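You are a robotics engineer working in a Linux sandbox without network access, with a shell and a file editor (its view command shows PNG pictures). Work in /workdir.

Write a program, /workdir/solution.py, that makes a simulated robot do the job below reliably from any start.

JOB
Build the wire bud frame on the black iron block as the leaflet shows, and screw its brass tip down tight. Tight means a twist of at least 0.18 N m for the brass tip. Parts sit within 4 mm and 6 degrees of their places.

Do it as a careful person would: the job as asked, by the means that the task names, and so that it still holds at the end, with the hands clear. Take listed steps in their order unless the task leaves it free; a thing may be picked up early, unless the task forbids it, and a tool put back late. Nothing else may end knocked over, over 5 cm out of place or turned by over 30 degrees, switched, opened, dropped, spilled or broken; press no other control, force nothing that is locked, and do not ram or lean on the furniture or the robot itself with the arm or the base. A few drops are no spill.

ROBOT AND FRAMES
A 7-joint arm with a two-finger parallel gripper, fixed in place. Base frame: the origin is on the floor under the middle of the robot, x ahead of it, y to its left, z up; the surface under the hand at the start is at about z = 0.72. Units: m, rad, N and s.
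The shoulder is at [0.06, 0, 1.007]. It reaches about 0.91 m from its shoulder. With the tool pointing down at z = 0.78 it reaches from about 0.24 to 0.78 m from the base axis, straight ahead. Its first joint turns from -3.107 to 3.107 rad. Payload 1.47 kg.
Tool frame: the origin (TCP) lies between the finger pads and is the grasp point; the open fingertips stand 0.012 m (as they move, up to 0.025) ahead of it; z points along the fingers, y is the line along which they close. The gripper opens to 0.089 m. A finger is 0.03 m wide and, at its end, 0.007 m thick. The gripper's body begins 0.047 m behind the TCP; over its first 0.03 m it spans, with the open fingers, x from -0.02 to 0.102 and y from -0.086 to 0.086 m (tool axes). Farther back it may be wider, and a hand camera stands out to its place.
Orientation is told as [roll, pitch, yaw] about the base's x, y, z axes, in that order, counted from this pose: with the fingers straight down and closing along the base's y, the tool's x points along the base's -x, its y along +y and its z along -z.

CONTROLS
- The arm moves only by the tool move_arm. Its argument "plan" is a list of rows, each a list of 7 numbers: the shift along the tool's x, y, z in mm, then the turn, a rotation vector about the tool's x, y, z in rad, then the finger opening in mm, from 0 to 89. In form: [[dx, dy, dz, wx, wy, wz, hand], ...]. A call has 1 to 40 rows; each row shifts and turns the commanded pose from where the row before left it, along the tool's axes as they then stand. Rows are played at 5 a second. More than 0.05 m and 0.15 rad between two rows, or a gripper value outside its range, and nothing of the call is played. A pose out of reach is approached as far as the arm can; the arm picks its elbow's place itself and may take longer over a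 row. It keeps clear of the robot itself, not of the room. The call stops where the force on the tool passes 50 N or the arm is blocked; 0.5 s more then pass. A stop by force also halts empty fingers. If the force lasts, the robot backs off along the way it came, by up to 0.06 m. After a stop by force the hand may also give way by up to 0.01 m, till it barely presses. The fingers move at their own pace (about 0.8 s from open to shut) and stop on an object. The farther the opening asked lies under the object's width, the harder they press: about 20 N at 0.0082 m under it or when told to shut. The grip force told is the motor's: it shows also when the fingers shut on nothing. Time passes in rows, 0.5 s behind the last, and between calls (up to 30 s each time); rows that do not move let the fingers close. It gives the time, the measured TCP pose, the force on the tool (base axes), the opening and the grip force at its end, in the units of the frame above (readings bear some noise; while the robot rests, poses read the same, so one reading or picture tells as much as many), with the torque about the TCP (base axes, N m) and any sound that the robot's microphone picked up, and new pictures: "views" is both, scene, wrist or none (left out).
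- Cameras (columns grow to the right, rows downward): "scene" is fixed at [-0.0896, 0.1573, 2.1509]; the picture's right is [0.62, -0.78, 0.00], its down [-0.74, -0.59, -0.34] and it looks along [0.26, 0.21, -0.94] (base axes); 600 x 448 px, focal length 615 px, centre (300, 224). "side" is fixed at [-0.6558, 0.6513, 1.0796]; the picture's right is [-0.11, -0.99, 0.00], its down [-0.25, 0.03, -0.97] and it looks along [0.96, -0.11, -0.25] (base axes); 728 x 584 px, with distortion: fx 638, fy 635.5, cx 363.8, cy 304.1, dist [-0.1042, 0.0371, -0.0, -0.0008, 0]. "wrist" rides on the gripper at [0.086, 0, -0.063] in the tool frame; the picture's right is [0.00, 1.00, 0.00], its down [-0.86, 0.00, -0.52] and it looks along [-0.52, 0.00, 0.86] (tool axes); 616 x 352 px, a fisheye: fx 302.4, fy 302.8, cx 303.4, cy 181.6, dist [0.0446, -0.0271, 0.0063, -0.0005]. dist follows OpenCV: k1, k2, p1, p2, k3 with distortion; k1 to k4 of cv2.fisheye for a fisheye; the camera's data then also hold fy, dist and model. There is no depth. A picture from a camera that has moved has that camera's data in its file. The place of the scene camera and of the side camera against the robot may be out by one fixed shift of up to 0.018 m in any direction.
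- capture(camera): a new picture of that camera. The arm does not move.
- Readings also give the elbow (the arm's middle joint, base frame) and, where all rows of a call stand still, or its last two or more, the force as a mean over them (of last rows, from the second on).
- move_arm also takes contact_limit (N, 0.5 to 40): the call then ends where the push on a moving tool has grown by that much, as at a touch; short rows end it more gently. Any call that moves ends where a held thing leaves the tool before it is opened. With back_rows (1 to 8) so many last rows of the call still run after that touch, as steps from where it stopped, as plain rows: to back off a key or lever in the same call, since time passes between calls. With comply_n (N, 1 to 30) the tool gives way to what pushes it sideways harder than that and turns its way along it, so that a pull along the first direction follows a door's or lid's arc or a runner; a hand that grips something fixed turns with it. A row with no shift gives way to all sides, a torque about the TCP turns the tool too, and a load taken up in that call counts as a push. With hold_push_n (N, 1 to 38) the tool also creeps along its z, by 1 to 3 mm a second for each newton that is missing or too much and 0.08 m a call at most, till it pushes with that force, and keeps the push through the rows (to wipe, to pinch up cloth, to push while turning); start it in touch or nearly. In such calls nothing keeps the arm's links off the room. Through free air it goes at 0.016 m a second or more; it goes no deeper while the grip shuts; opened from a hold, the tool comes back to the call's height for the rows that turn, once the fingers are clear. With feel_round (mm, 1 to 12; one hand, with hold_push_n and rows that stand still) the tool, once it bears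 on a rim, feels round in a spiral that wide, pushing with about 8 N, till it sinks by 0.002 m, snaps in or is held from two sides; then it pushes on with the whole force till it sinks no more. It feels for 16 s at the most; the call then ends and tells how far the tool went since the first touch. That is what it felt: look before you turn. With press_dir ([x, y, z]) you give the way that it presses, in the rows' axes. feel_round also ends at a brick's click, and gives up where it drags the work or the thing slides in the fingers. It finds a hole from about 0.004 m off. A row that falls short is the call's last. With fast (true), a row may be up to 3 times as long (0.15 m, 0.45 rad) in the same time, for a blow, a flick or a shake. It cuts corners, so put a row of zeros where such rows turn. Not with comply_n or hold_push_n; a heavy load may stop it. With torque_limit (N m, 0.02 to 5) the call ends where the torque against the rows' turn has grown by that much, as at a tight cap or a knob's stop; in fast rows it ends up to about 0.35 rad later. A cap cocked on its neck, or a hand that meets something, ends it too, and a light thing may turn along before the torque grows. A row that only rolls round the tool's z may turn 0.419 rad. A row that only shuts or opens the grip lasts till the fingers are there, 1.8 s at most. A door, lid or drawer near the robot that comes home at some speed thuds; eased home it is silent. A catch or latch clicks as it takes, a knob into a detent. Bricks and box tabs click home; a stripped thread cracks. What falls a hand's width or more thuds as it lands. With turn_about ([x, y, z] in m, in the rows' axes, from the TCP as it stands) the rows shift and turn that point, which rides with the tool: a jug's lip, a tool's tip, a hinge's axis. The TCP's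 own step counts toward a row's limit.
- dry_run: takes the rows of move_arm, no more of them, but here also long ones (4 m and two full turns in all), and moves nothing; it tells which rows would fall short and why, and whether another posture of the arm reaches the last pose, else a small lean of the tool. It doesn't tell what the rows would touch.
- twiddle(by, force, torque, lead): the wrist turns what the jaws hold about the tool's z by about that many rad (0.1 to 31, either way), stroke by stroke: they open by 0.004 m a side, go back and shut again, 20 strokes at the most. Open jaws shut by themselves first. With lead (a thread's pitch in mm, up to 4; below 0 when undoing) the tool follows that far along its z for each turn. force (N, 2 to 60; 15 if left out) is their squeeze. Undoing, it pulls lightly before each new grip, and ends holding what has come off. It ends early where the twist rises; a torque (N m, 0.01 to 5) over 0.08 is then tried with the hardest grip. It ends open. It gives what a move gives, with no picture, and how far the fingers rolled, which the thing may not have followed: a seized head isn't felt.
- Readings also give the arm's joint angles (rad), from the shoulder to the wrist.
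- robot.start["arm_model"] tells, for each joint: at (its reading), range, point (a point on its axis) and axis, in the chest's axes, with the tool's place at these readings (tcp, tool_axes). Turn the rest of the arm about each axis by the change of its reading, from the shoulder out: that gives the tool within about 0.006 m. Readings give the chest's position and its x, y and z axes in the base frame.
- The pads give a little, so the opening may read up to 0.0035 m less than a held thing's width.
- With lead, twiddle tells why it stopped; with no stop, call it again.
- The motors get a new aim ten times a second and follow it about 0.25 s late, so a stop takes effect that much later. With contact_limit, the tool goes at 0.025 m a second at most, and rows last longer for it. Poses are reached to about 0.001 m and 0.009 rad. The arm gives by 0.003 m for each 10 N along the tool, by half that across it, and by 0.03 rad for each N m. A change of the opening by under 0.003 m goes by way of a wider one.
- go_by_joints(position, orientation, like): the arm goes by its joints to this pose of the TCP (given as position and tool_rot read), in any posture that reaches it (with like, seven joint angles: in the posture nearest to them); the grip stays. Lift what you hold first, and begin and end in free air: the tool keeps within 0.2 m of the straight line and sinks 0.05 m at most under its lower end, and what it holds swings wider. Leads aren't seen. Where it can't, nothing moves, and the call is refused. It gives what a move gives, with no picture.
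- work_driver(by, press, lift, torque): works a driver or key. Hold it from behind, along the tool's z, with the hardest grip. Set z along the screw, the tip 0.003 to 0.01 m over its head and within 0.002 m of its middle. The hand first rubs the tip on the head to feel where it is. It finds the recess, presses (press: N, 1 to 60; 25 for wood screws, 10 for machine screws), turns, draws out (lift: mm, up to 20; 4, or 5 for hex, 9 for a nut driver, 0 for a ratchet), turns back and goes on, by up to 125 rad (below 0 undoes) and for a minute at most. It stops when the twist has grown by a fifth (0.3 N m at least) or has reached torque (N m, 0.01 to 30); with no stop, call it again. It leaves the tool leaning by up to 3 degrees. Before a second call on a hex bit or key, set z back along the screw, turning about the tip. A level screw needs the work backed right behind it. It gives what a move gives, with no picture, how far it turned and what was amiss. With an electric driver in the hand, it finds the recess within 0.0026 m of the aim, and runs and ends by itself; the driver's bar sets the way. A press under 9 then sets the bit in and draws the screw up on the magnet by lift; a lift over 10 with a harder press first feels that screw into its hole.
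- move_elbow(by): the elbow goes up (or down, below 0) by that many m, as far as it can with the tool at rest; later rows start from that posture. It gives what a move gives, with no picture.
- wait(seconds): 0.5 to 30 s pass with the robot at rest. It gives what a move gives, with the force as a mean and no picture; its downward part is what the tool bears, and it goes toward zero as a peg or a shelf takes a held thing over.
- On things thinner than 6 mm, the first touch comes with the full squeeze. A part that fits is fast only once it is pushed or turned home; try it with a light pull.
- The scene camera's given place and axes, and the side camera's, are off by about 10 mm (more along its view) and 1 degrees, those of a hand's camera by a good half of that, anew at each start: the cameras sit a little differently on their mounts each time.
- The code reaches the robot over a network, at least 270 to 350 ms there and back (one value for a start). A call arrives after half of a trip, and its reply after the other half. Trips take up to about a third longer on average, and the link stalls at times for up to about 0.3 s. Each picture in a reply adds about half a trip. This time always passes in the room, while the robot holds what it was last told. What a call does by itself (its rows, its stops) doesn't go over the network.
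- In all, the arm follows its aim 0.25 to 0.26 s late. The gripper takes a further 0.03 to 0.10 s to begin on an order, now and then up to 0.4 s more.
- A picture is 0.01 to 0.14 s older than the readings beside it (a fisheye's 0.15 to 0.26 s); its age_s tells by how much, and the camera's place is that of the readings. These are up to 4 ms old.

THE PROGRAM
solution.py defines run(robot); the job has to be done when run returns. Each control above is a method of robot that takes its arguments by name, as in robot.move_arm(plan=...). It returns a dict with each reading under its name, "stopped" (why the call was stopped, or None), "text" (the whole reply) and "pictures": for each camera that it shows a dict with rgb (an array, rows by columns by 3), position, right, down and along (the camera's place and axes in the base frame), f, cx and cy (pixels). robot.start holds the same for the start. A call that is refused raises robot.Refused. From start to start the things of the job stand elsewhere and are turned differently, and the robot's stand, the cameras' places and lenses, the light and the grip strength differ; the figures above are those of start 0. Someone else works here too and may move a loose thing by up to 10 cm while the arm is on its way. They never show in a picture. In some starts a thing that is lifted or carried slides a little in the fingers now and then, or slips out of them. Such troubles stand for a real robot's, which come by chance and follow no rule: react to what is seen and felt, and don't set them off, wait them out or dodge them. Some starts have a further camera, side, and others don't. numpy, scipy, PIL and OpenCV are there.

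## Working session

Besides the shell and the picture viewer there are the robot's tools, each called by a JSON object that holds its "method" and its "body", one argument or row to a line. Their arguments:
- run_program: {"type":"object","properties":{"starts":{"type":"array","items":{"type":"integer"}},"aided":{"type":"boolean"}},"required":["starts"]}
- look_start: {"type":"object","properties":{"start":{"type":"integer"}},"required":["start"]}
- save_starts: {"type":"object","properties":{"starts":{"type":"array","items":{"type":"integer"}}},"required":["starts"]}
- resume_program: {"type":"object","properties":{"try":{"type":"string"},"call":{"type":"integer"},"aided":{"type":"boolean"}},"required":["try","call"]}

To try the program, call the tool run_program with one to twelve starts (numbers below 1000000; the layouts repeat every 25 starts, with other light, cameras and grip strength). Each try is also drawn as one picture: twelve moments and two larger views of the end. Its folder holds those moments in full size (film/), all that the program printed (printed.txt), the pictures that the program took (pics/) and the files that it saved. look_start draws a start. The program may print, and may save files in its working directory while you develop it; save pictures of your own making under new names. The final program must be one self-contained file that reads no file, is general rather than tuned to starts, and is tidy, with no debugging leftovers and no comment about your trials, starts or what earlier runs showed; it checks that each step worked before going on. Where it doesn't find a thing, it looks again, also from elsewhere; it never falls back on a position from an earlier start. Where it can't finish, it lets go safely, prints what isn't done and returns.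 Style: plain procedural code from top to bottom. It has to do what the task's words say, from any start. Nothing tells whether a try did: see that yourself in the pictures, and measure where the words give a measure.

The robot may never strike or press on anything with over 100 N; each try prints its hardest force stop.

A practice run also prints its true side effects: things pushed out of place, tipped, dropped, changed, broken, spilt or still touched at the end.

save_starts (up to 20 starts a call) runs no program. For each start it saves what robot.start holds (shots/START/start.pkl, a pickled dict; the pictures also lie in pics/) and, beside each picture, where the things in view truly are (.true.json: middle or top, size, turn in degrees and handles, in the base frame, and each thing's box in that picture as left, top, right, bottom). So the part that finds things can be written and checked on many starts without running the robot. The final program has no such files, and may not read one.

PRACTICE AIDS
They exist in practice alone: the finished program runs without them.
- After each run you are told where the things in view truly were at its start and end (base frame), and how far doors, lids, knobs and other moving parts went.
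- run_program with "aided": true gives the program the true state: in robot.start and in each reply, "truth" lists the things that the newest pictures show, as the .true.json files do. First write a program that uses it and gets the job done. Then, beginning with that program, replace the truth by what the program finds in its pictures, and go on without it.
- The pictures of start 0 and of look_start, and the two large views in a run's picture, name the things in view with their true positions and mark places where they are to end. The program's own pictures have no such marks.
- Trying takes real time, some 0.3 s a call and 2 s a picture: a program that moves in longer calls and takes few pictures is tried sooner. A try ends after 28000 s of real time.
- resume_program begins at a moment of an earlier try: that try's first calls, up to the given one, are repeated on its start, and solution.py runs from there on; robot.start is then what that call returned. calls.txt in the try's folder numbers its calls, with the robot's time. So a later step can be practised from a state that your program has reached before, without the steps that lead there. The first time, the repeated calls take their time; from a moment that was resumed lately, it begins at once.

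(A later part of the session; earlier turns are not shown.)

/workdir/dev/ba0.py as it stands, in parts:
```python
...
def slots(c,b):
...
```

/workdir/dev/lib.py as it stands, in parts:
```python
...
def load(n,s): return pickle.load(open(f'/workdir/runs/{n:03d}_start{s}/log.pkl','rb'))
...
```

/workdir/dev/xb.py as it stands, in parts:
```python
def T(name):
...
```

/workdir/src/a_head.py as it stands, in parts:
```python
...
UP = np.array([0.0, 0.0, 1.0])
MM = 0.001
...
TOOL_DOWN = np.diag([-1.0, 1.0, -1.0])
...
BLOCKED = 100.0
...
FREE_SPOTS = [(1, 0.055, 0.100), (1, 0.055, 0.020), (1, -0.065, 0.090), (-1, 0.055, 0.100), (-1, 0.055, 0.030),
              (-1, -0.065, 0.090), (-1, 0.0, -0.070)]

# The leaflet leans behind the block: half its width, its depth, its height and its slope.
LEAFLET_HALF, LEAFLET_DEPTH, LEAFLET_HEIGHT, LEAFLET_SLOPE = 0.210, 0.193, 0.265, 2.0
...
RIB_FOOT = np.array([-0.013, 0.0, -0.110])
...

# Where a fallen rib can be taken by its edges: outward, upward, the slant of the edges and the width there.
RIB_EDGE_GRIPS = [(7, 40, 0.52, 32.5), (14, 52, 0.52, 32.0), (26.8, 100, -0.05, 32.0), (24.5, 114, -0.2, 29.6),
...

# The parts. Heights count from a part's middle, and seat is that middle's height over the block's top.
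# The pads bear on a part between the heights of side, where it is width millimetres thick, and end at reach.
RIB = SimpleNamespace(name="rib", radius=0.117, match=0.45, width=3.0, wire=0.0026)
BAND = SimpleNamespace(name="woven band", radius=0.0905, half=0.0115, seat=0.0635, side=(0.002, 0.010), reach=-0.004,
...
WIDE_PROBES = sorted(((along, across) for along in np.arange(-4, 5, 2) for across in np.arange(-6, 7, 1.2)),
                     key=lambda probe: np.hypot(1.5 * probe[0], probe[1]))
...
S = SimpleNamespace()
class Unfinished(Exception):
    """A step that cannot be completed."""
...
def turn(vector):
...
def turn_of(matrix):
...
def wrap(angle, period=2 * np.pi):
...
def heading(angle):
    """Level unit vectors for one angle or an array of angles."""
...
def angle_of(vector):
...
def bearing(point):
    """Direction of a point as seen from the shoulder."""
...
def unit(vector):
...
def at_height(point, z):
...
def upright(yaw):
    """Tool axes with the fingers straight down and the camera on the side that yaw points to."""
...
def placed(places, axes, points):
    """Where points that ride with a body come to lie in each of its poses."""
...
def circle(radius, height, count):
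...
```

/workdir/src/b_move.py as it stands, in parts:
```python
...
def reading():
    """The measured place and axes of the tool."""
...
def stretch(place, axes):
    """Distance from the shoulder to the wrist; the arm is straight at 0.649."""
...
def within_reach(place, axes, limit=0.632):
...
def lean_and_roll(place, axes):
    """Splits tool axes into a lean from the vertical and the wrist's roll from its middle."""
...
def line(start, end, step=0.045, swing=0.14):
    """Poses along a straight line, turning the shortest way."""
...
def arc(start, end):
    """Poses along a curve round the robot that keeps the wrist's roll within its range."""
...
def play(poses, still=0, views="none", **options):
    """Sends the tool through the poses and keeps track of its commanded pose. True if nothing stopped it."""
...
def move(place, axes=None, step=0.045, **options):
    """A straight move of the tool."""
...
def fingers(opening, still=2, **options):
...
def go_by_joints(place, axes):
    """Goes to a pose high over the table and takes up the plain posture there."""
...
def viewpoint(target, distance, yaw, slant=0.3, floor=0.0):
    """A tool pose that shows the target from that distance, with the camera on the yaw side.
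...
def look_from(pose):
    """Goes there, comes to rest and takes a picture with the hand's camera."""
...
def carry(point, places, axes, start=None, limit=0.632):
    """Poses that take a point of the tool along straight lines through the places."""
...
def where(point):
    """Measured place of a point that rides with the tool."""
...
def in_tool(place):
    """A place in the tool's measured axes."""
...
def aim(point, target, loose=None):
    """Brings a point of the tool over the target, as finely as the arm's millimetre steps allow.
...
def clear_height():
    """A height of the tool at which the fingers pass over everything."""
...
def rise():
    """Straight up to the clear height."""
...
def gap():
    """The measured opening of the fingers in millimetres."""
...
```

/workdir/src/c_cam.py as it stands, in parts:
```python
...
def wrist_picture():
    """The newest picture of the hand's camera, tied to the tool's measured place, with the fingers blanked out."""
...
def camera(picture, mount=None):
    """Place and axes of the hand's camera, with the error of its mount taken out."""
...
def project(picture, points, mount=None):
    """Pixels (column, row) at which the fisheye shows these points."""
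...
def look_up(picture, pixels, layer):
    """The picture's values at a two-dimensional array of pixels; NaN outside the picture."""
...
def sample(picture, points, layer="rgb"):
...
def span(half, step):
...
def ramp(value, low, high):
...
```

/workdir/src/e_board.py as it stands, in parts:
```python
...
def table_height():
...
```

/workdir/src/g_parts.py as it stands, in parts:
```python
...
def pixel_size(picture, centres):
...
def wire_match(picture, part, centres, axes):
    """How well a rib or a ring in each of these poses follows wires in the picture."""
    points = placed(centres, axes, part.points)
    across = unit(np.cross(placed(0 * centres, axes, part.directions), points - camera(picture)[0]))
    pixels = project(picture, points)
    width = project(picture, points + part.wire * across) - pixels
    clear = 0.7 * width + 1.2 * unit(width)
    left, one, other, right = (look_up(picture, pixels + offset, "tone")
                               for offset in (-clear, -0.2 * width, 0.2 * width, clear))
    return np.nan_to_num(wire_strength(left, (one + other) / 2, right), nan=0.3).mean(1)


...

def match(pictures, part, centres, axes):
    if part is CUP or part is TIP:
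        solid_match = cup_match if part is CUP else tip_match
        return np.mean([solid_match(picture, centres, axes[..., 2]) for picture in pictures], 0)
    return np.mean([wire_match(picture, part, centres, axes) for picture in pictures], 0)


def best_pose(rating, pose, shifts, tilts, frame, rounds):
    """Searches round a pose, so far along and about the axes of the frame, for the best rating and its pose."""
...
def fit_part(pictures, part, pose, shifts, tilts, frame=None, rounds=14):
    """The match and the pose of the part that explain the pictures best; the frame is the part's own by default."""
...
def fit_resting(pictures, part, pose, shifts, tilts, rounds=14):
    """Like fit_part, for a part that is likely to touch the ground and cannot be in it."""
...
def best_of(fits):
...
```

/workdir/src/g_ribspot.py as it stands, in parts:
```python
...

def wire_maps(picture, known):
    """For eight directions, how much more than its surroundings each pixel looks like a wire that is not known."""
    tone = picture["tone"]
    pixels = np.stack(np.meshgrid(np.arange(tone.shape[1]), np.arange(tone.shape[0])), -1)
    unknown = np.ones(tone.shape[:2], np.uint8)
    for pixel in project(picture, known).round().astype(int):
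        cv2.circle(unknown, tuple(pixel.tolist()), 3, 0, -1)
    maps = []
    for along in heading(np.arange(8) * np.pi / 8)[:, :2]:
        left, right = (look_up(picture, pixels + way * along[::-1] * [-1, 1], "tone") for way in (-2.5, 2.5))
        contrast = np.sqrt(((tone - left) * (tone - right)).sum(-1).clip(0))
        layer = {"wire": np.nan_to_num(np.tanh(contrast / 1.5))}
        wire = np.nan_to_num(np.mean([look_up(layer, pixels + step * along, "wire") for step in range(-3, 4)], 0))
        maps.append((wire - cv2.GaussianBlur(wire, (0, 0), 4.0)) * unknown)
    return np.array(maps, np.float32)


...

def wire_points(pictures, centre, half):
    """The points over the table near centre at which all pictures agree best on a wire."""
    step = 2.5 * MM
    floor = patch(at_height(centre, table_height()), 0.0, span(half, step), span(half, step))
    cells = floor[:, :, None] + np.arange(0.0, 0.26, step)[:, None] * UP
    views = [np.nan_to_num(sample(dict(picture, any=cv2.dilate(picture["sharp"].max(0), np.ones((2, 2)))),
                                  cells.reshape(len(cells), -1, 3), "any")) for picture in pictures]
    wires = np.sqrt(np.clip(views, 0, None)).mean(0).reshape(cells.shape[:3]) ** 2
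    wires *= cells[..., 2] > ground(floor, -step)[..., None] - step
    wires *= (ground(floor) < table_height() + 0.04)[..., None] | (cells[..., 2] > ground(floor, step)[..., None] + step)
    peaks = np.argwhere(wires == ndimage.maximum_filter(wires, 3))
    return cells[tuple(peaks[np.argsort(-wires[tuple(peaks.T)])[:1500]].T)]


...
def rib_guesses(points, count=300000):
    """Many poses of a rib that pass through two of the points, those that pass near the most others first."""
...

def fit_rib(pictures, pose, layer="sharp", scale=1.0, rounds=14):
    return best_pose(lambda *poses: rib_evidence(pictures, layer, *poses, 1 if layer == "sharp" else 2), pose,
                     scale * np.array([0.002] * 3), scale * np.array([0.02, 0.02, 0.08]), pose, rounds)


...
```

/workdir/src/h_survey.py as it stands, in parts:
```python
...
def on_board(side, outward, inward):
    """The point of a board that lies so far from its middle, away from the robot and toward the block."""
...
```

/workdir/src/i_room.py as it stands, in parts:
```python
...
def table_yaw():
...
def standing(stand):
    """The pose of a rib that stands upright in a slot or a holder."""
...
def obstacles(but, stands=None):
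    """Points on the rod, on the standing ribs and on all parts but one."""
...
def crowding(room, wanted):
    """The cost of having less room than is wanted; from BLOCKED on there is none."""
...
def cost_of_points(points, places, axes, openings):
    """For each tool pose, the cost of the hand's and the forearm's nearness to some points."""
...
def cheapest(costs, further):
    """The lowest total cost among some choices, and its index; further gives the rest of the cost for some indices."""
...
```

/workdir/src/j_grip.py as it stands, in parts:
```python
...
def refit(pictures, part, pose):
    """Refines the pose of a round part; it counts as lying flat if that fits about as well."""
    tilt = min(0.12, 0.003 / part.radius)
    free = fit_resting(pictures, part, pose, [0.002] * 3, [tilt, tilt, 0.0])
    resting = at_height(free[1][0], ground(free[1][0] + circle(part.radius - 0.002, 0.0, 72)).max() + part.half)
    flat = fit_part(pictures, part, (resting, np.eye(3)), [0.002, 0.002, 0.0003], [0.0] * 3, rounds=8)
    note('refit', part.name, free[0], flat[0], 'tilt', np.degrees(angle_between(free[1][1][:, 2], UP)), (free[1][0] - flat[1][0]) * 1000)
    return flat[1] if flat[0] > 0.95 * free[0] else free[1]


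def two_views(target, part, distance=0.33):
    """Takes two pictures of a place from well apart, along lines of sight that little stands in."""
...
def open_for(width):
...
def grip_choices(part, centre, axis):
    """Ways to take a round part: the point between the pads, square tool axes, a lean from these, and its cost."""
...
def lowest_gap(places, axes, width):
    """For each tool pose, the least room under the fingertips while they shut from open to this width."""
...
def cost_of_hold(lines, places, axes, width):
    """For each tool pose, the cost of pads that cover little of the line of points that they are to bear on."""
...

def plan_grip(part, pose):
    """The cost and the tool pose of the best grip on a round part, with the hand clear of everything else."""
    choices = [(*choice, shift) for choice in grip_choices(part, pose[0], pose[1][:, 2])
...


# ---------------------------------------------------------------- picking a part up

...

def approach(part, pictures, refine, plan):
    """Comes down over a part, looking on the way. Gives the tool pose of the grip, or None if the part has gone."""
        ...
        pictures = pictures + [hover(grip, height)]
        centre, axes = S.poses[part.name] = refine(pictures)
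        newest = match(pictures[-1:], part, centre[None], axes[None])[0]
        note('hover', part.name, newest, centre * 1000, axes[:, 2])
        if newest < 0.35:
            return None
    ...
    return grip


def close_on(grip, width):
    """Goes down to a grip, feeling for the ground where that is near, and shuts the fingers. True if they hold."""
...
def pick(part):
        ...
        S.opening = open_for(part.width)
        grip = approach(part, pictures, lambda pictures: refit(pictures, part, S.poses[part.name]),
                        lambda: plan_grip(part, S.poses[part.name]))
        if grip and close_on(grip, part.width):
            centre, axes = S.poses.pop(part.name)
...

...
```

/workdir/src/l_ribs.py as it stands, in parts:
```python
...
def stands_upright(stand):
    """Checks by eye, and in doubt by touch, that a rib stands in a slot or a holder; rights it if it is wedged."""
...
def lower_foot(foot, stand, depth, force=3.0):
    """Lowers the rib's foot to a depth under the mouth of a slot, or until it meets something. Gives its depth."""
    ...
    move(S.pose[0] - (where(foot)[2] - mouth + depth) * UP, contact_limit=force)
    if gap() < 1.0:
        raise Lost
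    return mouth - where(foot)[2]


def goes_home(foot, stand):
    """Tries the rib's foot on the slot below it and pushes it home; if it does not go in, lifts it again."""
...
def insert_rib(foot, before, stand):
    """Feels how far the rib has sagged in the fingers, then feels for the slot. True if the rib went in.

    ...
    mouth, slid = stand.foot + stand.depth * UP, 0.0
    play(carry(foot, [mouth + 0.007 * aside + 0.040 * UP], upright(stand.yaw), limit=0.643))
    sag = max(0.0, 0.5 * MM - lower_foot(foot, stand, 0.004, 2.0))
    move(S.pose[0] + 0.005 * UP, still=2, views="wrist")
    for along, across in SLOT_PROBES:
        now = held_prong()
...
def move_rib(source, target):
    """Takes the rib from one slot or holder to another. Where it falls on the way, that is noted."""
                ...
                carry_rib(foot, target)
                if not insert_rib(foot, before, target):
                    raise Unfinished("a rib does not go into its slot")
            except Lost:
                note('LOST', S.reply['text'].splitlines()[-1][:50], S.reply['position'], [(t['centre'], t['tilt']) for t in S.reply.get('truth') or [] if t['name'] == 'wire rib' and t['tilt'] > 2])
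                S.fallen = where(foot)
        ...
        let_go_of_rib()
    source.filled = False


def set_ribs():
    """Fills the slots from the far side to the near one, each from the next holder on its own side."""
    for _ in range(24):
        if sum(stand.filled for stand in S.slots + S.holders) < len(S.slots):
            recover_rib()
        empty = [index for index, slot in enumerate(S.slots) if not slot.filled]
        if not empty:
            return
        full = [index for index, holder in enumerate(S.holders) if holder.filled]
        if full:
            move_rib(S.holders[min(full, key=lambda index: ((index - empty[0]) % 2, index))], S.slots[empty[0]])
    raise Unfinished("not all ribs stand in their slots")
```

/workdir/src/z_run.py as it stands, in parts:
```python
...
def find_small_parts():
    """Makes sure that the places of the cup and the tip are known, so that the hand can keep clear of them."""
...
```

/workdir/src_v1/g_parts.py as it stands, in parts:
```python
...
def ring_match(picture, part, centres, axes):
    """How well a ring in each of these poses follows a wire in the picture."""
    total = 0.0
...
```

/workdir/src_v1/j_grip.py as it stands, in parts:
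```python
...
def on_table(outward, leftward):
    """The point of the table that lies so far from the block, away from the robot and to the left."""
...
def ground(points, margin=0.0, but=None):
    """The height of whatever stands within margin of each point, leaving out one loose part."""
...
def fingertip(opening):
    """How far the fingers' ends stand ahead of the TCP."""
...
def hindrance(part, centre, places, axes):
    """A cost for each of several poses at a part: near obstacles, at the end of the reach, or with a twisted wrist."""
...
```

```bash
cd /workdir && python3 - <<'E'
s=open('src/a_head.py').read()
a=s.index("# Where a fallen rib can be taken");b=s.index("# The parts. Heights")
s=s[:a]+'''# Where a fallen rib can be taken: outward and upward in millimetres, the slant of its edges if they run side by side.
RIB_HOLDS = [(0, 12, 0.0), (7, 40, 0.52), (14, 52, 0.52), (26.8, 100, -0.05), (24.5, 114, -0.2), (15, 140, None),
             (2, 162, None), (-13, 185, None)]
RIB_THICKNESS, RIB_WIDTH = 3.0, 31.0

'''+s[b:]
s=s.replace('RIB = SimpleNamespace(name="rib", radius=0.117, match=0.45, width=3.0, wire=0.0026)','RIB = SimpleNamespace(name="rib", side=(0.0, 0.0), reach=-0.010, match=0.4, wire=0.0026)')
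open('src/a_head.py','w').write(s)

s=open('src/g_parts.py').read()
s=s.replace('''def match(pictures, part, centres, axes):
''','''def match(pictures, part, centres, axes):
    if part is RIB:
        return rib_match(pictures, centres, axes)
''')
s=s.replace("How well a rib or a ring in each","How well a ring in each")
open('src/g_parts.py','w').write(s)

s=open('src/g_ribspot.py').read()
a=s.index('def wire_maps');b=s.index('def wire_points')
s=s[:a]+'''def mark_wires(picture, place):
    """Adds to a picture, for eight directions, how much each pixel stands out as an unknown wire near a place."""
    tone = picture["tone"]
    scale = max(2.5, 1.0 + 0.65 * RIB.wire / pixel_size(picture, place[None]))
    pixels = np.stack(np.meshgrid(np.arange(tone.shape[1]), np.arange(tone.shape[0])), -1)
    unknown = np.ones(tone.shape[:2], np.uint8)
    for pixel in project(picture, obstacles(RIB)).round().astype(int):
        cv2.circle(unknown, tuple(pixel.tolist()), 3, 0, -1)
    sharp, wide = [], []
    for along in heading(np.arange(8) * np.pi / 8)[:, :2]:
        left, right = (look_up(picture, pixels + way * scale * along[::-1] * [-1, 1], "tone") for way in (-1, 1))
        ridge = {"ridge": np.nan_to_num(np.tanh(np.sqrt(((tone - left) * (tone - right)).sum(-1).clip(0)) / 1.5))}
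        wire = np.nan_to_num(np.mean([look_up(ridge, pixels + step * along, "ridge") for step in range(-3, 4)], 0))
        sharp.append((wire - cv2.GaussianBlur(wire, (0, 0), 1.6 * scale)) * unknown)
        spread = cv2.GaussianBlur(cv2.dilate(sharp[-1], np.ones((3, 3))), (0, 0), 0.6 * scale)
        wide.append(spread - cv2.GaussianBlur(spread, (0, 0), 2.8 * scale))
    picture.update(sharp=np.vstack(sharp), wide=np.vstack(wide), any=cv2.dilate(np.max(sharp, 0), np.ones((2, 2))))


def rib_match(pictures, centres, axes, layer="sharp"):
    """How well a rib in each of these poses follows the wires in the pictures; what is seen end-on counts for less."""
    every = 1 if layer == "sharp" else 2
    points = placed(centres, axes, RIB.points[::every])
    directions = placed(0 * centres, axes, RIB.directions[::every])
    matches = []
    for picture in pictures:
        if layer not in picture:
            mark_wires(picture, centres.mean(0))
        pixels, sights = project(picture, points), unit(points - camera(picture)[0])
        steps = project(picture, points + MM * directions) - pixels
        rows = len(picture["tone"])
        inside = (pixels[..., 1] > 0) & (pixels[..., 1] < rows - 1)
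        pixels[..., 1] += rows * (np.round(np.arctan2(steps[..., 1], steps[..., 0]) * 8 / np.pi) % 8)
        wires = np.nan_to_num(look_up(picture, pixels, layer)) * inside * np.sqrt(1 - (sights * directions).sum(-1) ** 2)
        facing = np.abs((axes[..., 1] * sights.mean(1)).sum(-1))
        matches.append(2.5 * wires.mean(1) * (0.3 + 2 * facing).clip(0, 1))
    return np.mean(matches, 0)


'''+s[b:]
s=s.replace('''    views = [np.nan_to_num(sample(dict(picture, any=cv2.dilate(picture["sharp"].max(0), np.ones((2, 2)))),
                                  cells.reshape(len(cells), -1, 3), "any")) for picture in pictures]
''','''    views = [np.nan_to_num(sample(picture, cells.reshape(len(cells), -1, 3), "any")) for picture in pictures]
''')
a=s.index('def fit_rib')
s=s[:a]+'''def rough_rib(pictures, pose):
    return best_pose(lambda *poses: rib_match(pictures, *poses, "wide"), pose, [0.005] * 3, [0.05, 0.05, 0.2], pose, 6)


def fit_rib(pictures, pose):
    return fit_part(pictures, RIB, pose, [0.002] * 3, [0.02, 0.02, 0.08])


def spot_rib(pictures, centre, half):
    """The match and the pose of a rib that lies or leans near centre, other than the standing ones."""
    for picture in pictures:
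        mark_wires(picture, centre)
    centres, axes = (column[:15000] for column in rib_guesses(wire_points(pictures, centre, half)))
    guesses = []
    for index in np.argsort(-rib_match(pictures, centres, axes, "wide"))[:1000]:
        if len(guesses) < 20 and all(np.linalg.norm(centres[index] - other[0])
                                     + 0.02 * np.linalg.norm(axes[index] - other[1]) > 0.02 for other in guesses):
            guesses.append((centres[index], axes[index]))
    rough = sorted((rough_rib(pictures, pose) for pose in guesses), key=lambda fit: -fit[0])
    note('rough', np.array([fit[0] for fit in rough[:8]]) * 100)
    return best_of(fit_rib(pictures, pose) for _, pose in rough[:3])
'''
open('src/g_ribspot.py','w').write(s)

s=open('src/j_grip.py').read()
a=s.index('def plan_grip');b=s.index('# ---------------------------------------------------------------- picking a part up')
s=s[:a]+'''def best_grip(part, choices, width, others):
    """The cost and the tool pose of the best of some grips on a part, with the hand clear of the other points."""
    choices = [(*choice, shift) for choice in choices for shift in span(0.015, 0.005)
               if (choice[1] @ [np.sin(choice[2]), 0, np.cos(choice[2])])[2] < -0.45]
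    if not choices:
        return np.inf, None
    points, squares, leans, costs, shifts = (np.array(column) for column in zip(*choices))
    axes = squares @ turn(leans[:, None] * [0, 1, 0])
    corners = points - part.reach * squares[..., 2] + shifts[:, None] * squares[..., 0]
    places = corners + np.where(leans < 0, -0.015, 0.015)[:, None] * axes[..., 0] - fingertip(width) * axes[..., 2]
    lines = points[:, None] - np.linspace(*part.side, 5)[:, None] * squares[:, None, :, 2]
    under = lowest_gap(places, axes, width)
    clear, touching = (places + (room - under).clip(0)[:, None] * UP for room in (2.5 * MM, 0.3 * MM))
    holds = np.array([cost_of_hold(lines, clear, axes, width), cost_of_hold(lines, touching, axes, width) + 2])
    places = np.where(holds.argmin(0)[:, None], touching, clear)
    costs += holds.min(0) + BLOCKED * (stretch(places, axes) > 0.647)
    cost, best = cheapest(costs, lambda some: hindrance(places[some], axes[some], open_for(width), others))
    note('plan', part.name, width, 'cost', cost, costs[best], 'gap', lowest_gap(places[best:best + 1], axes[best:best + 1], width) * 1000, 'lean', leans[best], np.linalg.norm(lean_and_roll(places[best], axes[best])[0]), 'roll', lean_and_roll(places[best], axes[best])[1])
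    return cost, (places[best], axes[best])


def plan_grip(part):
    centre, axes = S.poses[part.name]
    return best_grip(part, grip_choices(part, centre, axes[:, 2]), part.width, obstacles(part))


'''+s[b:]
s=s.replace('''        grip = approach(part, pictures, lambda pictures: refit(pictures, part, S.poses[part.name]),
                        lambda: plan_grip(part, S.poses[part.name]))
''','''        grip = approach(part, pictures, lambda: plan_grip(part))
''')
s=s.replace("def approach(part, pictures, refine, plan):","def approach(part, pictures, plan):").replace("S.poses[part.name] = refine(pictures)","S.poses[part.name] = refit(pictures, part, S.poses[part.name])")
s=s.replace('''    """Refines the pose of a round part; it counts as lying flat if that fits about as well."""
''','''    """Refines the pose of a part; a round one counts as lying flat if that fits about as well."""
    if part is RIB:
        return fit_resting(pictures, RIB, pose, [0.001] * 3, [0.015, 0.015, 0.05])[1]
''')
s=s.replace("if newest < 0.35:","if newest < 0.55 * part.match:")
open('src/j_grip.py','w').write(s)

s=open('src/l_ribs.py').read()
s=s.replace("    if gap() < 1.0:\n        raise Lost\n    return mouth","    if gap() < S.opening + 1.0:\n        raise Lost\n    return mouth")
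s=s.replace('''    play(carry(foot, [mouth + 0.007 * aside + 0.040 * UP], upright(stand.yaw), limit=0.643))
    sag = max(0.0, 0.5 * MM - lower_foot(foot, stand, 0.004, 2.0))
    move(S.pose[0] + 0.005 * UP, still=2, views="wrist")
''','''    sag = max(0.0, feel_sag(foot, upright(stand.yaw), stand))
''')
s=s.replace('''def goes_home''','''def feel_sag(foot, axes, stand):
    """Touches the rib's foot down beside a slot. Gives how much lower it hangs than was thought."""
    beside = stand.foot + stand.depth * UP + 0.007 * heading(stand.yaw + np.pi / 2)
    play(carry(foot, [beside + 0.040 * UP], axes, limit=0.643))
    sag = 0.5 * MM - lower_foot(foot, stand, 0.008, 2.0)
    move(S.pose[0] + 0.005 * UP, still=2, views="wrist")
    return sag


def goes_home''')
s=s.replace("Feels how far the rib has sagged in the fingers, then feels for the slot. True if the rib went in.","Feels for the slot with the foot of a rib that may have slid in the fingers. True if the rib went in.")
s=s.replace('''                if not insert_rib(foot, before, target):
                    raise Unfinished("a rib does not go into its slot")
''','''                if not insert_rib(foot, before, target):
                    source.filled = False
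                    return lay_rib_down((foot - TOOL_DOWN.T @ turn(np.pi * UP) @ RIB_FOOT, TOOL_DOWN.T @ turn(np.pi * UP)))
''')
open('src/l_ribs.py','w').write(s)
E
cat > src/m_fallen.py <<'E'


# ---------------------------------------------------------------- a fallen rib

def find_rib():
    """Looks for the loose rib where it fell, then all along the table, and notes its pose. Gives the pictures."""
    rise()
    S.opening = 10.0
    last = S.poses.pop(RIB.name, None)
    fall = at_height(S.fallen + 0.06 * heading(table_yaw()), table_height() + 0.03)
    places = sorted((on_table(0.04, leftward) + 0.03 * UP for leftward in span(0.36, 0.18)),
                    key=lambda place: np.linalg.norm(place - fall))
    for attempt, place in enumerate([None] * bool(last) + [fall, fall] + places):
        score, pose, pictures = RIB.match, last, []
        if place is not None:
            S.tag = 'ribsearch'
            yaws = bearing(place) + np.array([2.0, 0.7, -0.7, -2.0]) + 0.5 * (attempt % 2)
            pictures = [look_from(viewpoint(place, 0.36, yaw, 0.55, clear_height())) for yaw in yaws]
            score, pose = spot_rib(pictures, place, 0.26)
            note('ribsearch', score, pose[0] * 1000, pose[1][:, 1])
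        if score > 0.6 * RIB.match:
            S.tag = 'ribstereo'
            pictures += two_views(pose[0], RIB, 0.3)
            score, pose = fit_rib(pictures, rough_rib(pictures, pose)[1])
            note('ribstereo', score, pose[0] * 1000, pose[1][:, 1], pose[1][:, 2])
            if score > RIB.match:
                S.poses[RIB.name], S.fallen = pose, pose[0]
                return pictures
    raise Unfinished("a rib has fallen and was not found")


def rib_choices(pose, width):
    """Ways to take a loose rib by its edges or by its faces, like grip_choices; those cost less that can stand it up."""
    for outward, upward, slant in RIB_HOLDS:
        point = pose[0] + pose[1] @ (RIB_FOOT + np.array([outward, 0, upward]) * MM)
        if width == RIB_THICKNESS:
            for angle in span(np.pi, np.pi / 12):
                for camera_side in (0, np.pi):
                    square = pose[1] @ turn([0, angle, 0]) @ upright(camera_side)
                    yield point, square, 0.0, 4 + 3 * abs(angle) + 15 * (abs(angle) > 0.9 or upward < 100)
        elif slant is not None:
            way = -np.sign(pose[1][2, 1]) * pose[1][:, 1]
            for camera_side in (1, -1):
                along = camera_side * pose[1] @ [np.sin(slant), 0, np.cos(slant)]
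                for lean in span(0.6, 0.1):
                    yield (point, np.stack([along, np.cross(way, along), way], 1), lean,
                           10 * abs(lean) + 4 * abs(slant) + 20 * (camera_side < 0 or upward < 100))


def plan_rib_grip(stands=None):
    """The cost and the tool pose of the best grip on the loose rib, among the given standing ribs; opens for it."""
    pose = S.poses[RIB.name]
    others = np.vstack([obstacles(RIB, stands), placed(*pose, RIB.points)])
    cost, grip, width = min(((*best_grip(RIB, rib_choices(pose, width), width, others), width)
                             for width in (RIB_WIDTH, RIB_THICKNESS)), key=lambda plan: plan[0])
    S.opening, S.rib_width = open_for(width), width
    return cost, grip


def tool_for(held, pose):
    """The tool pose that puts a held part into a pose."""
    axes = pose[1] @ held[1].T
    return pose[0] - axes @ held[0], axes


def in_the_way(grip, stand):
    """Whether a rib in a slot or a holder would hinder the hand on its way down to a pose."""
    places = grip[0] + np.arange(0.0, 0.25, 0.03)[:, None] * UP
    return cost_of_points(placed(*standing(stand), RIB.points), places, np.tile(grip[1], (len(places), 1, 1)),
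                          np.full(len(places), S.rib_width + 22)).max() >= BLOCKED


def overlap(upper, lower):
    """Whether some of the upper points lie straight over the lower ones."""
    offsets = upper[:, None] - lower
    return bool(((np.linalg.norm(offsets[..., :2], axis=-1) < 0.007) & (offsets[..., 2] > -0.003)).any())


def best_stand(held):
    """The slot or holder into which a rib so held is best put, with the others that have to be empty for it."""
    best = BLOCKED, None, []
    for stand in S.slots + S.holders:
        place, axes = tool_for(held, standing(stand))
        cost = hindrance(place[None], axes[None], S.rib_width + 12, obstacles(RIB, []), (0.03, 0.07, 0.14, 0.2))[0]
        if cost < BLOCKED:
            empty = [other for other in S.slots + S.holders if other is stand or in_the_way((place, axes), other)]
            cost += 25 * sum(other.filled for other in empty) + 3 * (-axes[2, 2] < 0.5) * (abs(wrap(
                angle_of(axes[:, 2]) - bearing(place))) < 0.4)
            best = min(best, (cost, stand, empty), key=lambda plan: plan[0])
    note('stand', best[0], best[1] and best[1].foot * 1000, [other.filled for other in best[2]])
    return best[1:]


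def make_room(stand, keep_empty):
    """Moves a standing rib to a slot or a holder that is not needed empty and is clear of the loose rib."""
    loose = placed(*S.poses[RIB.name], RIB.points)
    for target in S.slots + S.holders:
        if (not target.filled and not any(target is other for other in keep_empty)
                and cKDTree(loose).query(placed(*standing(target), np.vstack([RIB.points, RIB_FOOT])))[0].min() > 0.03):
            fallen = S.fallen
            move_rib(stand, target)
            S.fallen = fallen
            return
    raise Unfinished("there is no room to stand a fallen rib up")


def over_everything(held):
    """A height of the tool at which the held rib clears the frame however it is turned."""
    return S.block[2] + 0.25 + np.linalg.norm(placed(*held, np.vstack([RIB.points, RIB_FOOT])), axis=1).max()


def see_held_rib(held):
    """Checks that the loose rib is still in the fingers, and measures in the newest picture how it sits there now."""
    if gap() < S.opening + 1.0:
        raise Lost
    place, axes = reading()
    pictures, pivot = [wrist_picture()], (place + axes @ [0.0, 0.0, 0.015], axes)
    pose = place + axes @ held[0], axes @ held[1]
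    flat = S.rib_width == RIB_THICKNESS
    shifts, tilts = ([0.002, 0.0, 0.002], [0.0, 0.02, 0.0]) if flat else ([0.002, 0.001, 0.001], [0.03, 0.03, 0.03])
    score, (centre, turned) = fit_part(pictures, RIB, pose, shifts, tilts, pivot)
    note('heldrib', score, (in_tool(centre) - held[0]) * 1000, np.degrees(turn_of(axes.T @ turned @ held[1].T)), gap())
    return (in_tool(centre), axes.T @ turned) if score > 0.25 and not flat else held


def back_off(height):
    """Lets the loose rib go, draws the fingers off it, and goes up to a height and back to the plain posture."""
    S.tag = 'backoff'
    fingers(S.rib_width + 12, 3)
    move(S.pose[0] - 0.035 * S.pose[1][:, 2], step=0.012)
    play(carry(np.zeros(3), [at_height(S.pose[0], height)], S.pose[1]))
    plain = within_reach(S.pose[0], upright(bearing(S.pose[0])))
    play(arc(S.pose, plain))
    go_by_joints(*plain)


def lay_rib_down(held):
    """Lays the held rib as flat as the grip allows on a free place, to take it anew from there."""
    height = over_everything(held)
    play(carry(np.zeros(3), [at_height(S.pose[0], height)], S.pose[1]))
    others, plans = obstacles(RIB), []
    for roll in span(np.pi, np.pi / 6):
        for pitch in (0.0, 0.4, 0.8, 1.2):
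            for side, outward, inward in RIB_BEDS:
                for yaw in S.boards[side][1] + np.arange(4) * np.pi / 2:
                    axes = turn(UP * yaw) @ turn([0, np.pi / 2 - pitch, 0]) @ turn(UP * roll)
                    if (axes @ held[1].T)[2, 2] < -0.7:
                        centre = on_board(side, outward, inward)
                        points = placed(centre, axes, np.vstack([RIB.points, RIB_FOOT]))
                        floor = ground(points, 0.003)
                        cost = (crowding(cKDTree(others[:, :2]).query(points[:, :2])[0].min() - 0.003, 0.03) + 20 * pitch
                                + 300 * np.ptp(floor) + 5 * (1 - abs(axes[2, 1]))
                                + 30 * ramp(stretch(centre + 0.02 * UP, TOOL_DOWN), 0.6, 0.65))
                        plans.append((cost, centre + ((floor - points[:, 2]).max() + 0.004) * UP, axes))
    costs, centres, attitudes = (np.array(column) for column in zip(*plans))
    axes = attitudes @ held[1].T
    places = centres - axes @ held[0]
    cost, best = cheapest(costs, lambda some: hindrance(places[some], axes[some], S.rib_width + 12, others))
    note('laydown', cost, costs[best], centres[best] * 1000, attitudes[best][:, 1], attitudes[best][:, 2])
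    S.tag = 'laydown'
    play(arc(S.pose, within_reach(at_height(places[best], height), axes[best])))
    play(carry(np.zeros(3), [places[best] + 0.04 * UP], axes[best], limit=0.645))
    move(S.pose[0] - 0.04 * UP, contact_limit=2.0)
    S.poses[RIB.name], S.fallen = (where(held[0]), reading()[1] @ held[1]), where(held[0])
    back_off(clear_height() + 0.05)


def stand_rib_up(held):
    """Lifts the loose rib and feels it into a slot or a holder; where that cannot be done, lays it down anew."""
    height = over_everything(held)
    S.tag = 'riblift'
    poses = line(S.pose, within_reach(S.pose[0] + 0.03 * UP, S.pose[1], 0.645), 0.008)
    play(poses + carry(np.zeros(3), [at_height(S.pose[0], height)], S.pose[1], poses[-1], 0.645), still=3, views="wrist")
    held = see_held_rib(held)
    stand, empty = best_stand(held)
    if not stand or any(other.filled for other in empty):
        return lay_rib_down(held)
    place, axes = tool_for(held, standing(stand))
    S.tag = 'ribturn'
    play(arc(S.pose, within_reach(at_height(place, height), axes)), still=3, views="wrist")
    held = see_held_rib(held)
    foot, axes = held[0] + held[1] @ RIB_FOOT, tool_for(held, standing(stand))[1]
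    play(carry(foot, [at_height(stand.foot, where(foot)[2])], axes))
    sag = feel_sag(foot, axes, stand)
    foot = foot - sag * axes.T @ UP
    outward, aside = heading(stand.yaw), heading(stand.yaw + np.pi / 2)
    for along, across in WIDE_PROBES:
        aim(foot, stand.foot + (along * outward + across * aside) * MM, outward)
        note('wide', along, across, 'sag', sag * 1000)
        if goes_home(foot, stand):
            S.fallen = stand.foot
            back_off(height)
            stands_upright(stand)
            return
    lay_rib_down(held)


def recover_rib():
    """Takes one step toward having the loose rib stand again: makes room for the hand, or takes the rib."""
    find_small_parts()
    pictures = find_rib()
    pose = S.poses[RIB.name]
    cost, grip = plan_rib_grip()
    if cost >= BLOCKED:
        cost, grip = plan_rib_grip([])
    if cost >= BLOCKED:
        raise Unfinished("a rib has fallen where the hand cannot take it")
    _, empty = best_stand((grip[1].T @ (pose[0] - grip[0]), grip[1].T @ pose[1]))
    empty = [stand for stand in S.slots + S.holders if in_the_way(grip, stand)
             or overlap(placed(*standing(stand), RIB.points), placed(*pose, RIB.points))] + empty
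    for stand in empty:
        if stand.filled:
            note('make room', stand.foot * 1000)
            return make_room(stand, empty)
    grip = approach(RIB, pictures, plan_rib_grip)
    if grip and close_on(grip, S.rib_width):
        centre, axes = S.poses.pop(RIB.name)
        held = in_tool(centre), reading()[1].T @ axes
        try:
            stand_rib_up(held)
        except Lost:
            note('LOST loose', S.reply['position'])
            S.fallen = where(held[0])
            play(carry(np.zeros(3), [at_height(S.pose[0], over_everything(held))], S.pose[1]))
            back_off(S.pose[0][2])
E
python3 - <<'E'
s=open('/workdir/src/a_head.py').read()
s=s.replace('''              (-1, -0.065, 0.090), (-1, 0.0, -0.070)]
''','''              (-1, -0.065, 0.090), (-1, 0.0, -0.070)]
RIB_BEDS = [(side, outward, inward) for side in (1, -1) for outward in (0.055, 0.145) for inward in (0.05, 0.1)]
''')
open('/workdir/src/a_head.py','w').write(s)
s=open('/workdir/src/l_ribs.py').read()
a=s.index('def set_ribs')
s=s[:a]+'''def set_ribs():
    """Fills the slots from the far side to the near one, each from the next holder on its own side."""
    disturbed = False
    for _ in range(40):
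        empty = [index for index, slot in enumerate(S.slots) if not slot.filled]
        full = [index for index, holder in enumerate(S.holders) if holder.filled]
        if len(full) < len(empty):
            disturbed = True
            recover_rib()
        elif empty:
            move_rib(S.holders[min(full, key=lambda index: ((index - empty[0]) % 2, index))], S.slots[empty[0]])
        elif not disturbed or all([stands_upright(slot) for slot in S.slots]):
            return
    raise Unfinished("not all ribs stand in their slots")
'''
s=s.replace('''                    source.filled = False
                    return lay_rib_down((foot - TOOL_DOWN.T @ turn(np.pi * UP) @ RIB_FOOT, TOOL_DOWN.T @ turn(np.pi * UP)))
''','''                    source.filled, S.rib_width = False, RIB_THICKNESS
                    return lay_rib_down((foot - upright(0.0).T @ RIB_FOOT, upright(0.0).T))
''')
open('/workdir/src/l_ribs.py','w').write(s)
E
cat > dev/r8.py <<'E'
exec(open('dev/lib.py').read())
import warnings;warnings.simplefilter('ignore')
D=pickle.load(open('dev/ribset.pkl','rb'))
def note(*a): print(' '.join(np.array2string(x, precision=2, suppress_small=True) if isinstance(x, np.ndarray) else f'{x:.2f}' if isinstance(x, (float,np.floating)) else str(x) for x in a),end=' | ')
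for s,i,c,R,st,ps in D[int(sys.argv[1])::2]:
    vars(S).update(st);t0=time.time();S.pose=within_reach(at_height(S.block,1.05),upright(bearing(S.block)))
    print(s,i,end=' ')
    sc,pose=fit_rib(ps[3:],(c,R));S.poses[RIB.name]=pose=refit(ps,RIB,pose);print('%.2f'%sc,end=' ')
    cost,grip=plan_rib_grip()
    if cost>=BLOCKED:cost,grip=plan_rib_grip([])
    held=(grip[1].T @ (pose[0] - grip[0]), grip[1].T @ pose[1])
    _,empty=best_stand(held)
    print('at',(pose[1].T@(grip[0]-pose[0])-RIB_FOOT)[[0,2]].round(3)*1000,'block',sum(in_the_way(grip,x) for x in S.slots+S.holders if x.filled),sum(overlap(placed(*standing(x), RIB.points), placed(*pose, RIB.points)) for x in S.slots+S.holders if x.filled),'%.0fs'%(time.time()-t0))
E
(python3 dev/r8.py 0 >/tmp/a & python3 dev/r8.py 1 >/tmp/b; wait; cat /tmp/a /tmp/b | sed 's/plan rib//g')
```

```text
1 20 0.92  31.00 cost 10.78 8.76 gap [0.3] lean 0.10 0.19 roll 0.16 | stand 1.13 [456.35 294.84 724.95] [False, False, False] | at [ 25. 106.] block 0 0 5s
3 38 0.84  31.00 cost 8.21 5.13 gap [0.3] lean -0.10 0.08 roll -2.13 | stand 0.98 [269.66 483.76 726.39] [False, False, False] | at [ 26. 107.] block 0 1 5s
4 77 0.79  31.00 cost 7.98 5.32 gap [0.3] lean 0.20 0.18 roll 0.93 | stand 3.78 [563.8  -10.63 725.84] [False, False, False] | at [26. 99.] block 0 0 5s
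5 40 0.79  31.00 cost 2.33 1.22 gap [8.25] lean 0.10 0.26 roll 0.91 | stand 1.12 [600.84  -6.43 726.15] [False, False, False] | at [27. 98.] block 0 0 5s
9 82 0.90  31.00 cost 1.47 1.22 gap [2.5] lean 0.10 0.09 roll -0.14 | stand 1.06 [350.53 469.16 725.85] [False, False, False] | at [27. 97.] block 0 0 5s
10 45 0.43  3.00 cost 23.08 22.93 gap [10.63] lean 0.00 0.12 roll -0.14 | stand 0.78 [555.75 198.17 729.6 ] [False] | at [-7. 44.] block 0 0 5s
7 66 0.25  31.00 cost 718.63 7.27 gap [61.78] lean -0.60 0.97 roll 1.83 |  3.00 cost 4.15 4.00 gap [162.26] lean 0.00 0.12 roll 0.28 | stand 0.08 [609.08 102.36 728.84] [False] | at [-13. 199.] block 0 0 5s
1 31 0.89  31.00 cost 30.51 28.34 gap [0.3] lean 0.00 0.07 roll 1.89 | stand 100.00 None [] | at [-1. 17.] block 0 0 5s
4 46 0.86  31.00 cost 0.98 0.80 gap [2.5] lean 0.00 0.09 roll -0.08 | stand 1.00 [563.8  -10.63 725.84] [False, False, False] | at [ 25. 114.] block 0 0 5s
5 19 0.82  31.00 cost 12.13 8.02 gap [0.3] lean 0.20 0.16 roll 0.21 | stand 3.90 [600.84  -6.43 726.15] [False, False, False] | at [26. 99.] block 0 1 5s
9 49 0.85  31.00 cost 24.46 23.10 gap [2.76] lean 0.10 0.08 roll -0.39 | stand 100.00 None [] | at [13. 50.] block 0 0 5s
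11 70 0.63  31.00 cost 24.42 22.55 gap [0.3] lean 0.00 0.01 roll 1.90 | stand 100.00 None [] | at [ 0. 17.] block 0 0 5s
7 55 0.14  31.00 cost 6.64 4.24 gap [83.25] lean -0.40 0.87 roll 1.54 |  3.00 cost 5.44 4.10 gap [139.71] lean 0.00 0.33 roll -0.05 | stand 0.08 [609.08 102.36 728.84] [False] | at [  7. 176.] block 0 1 5s
```

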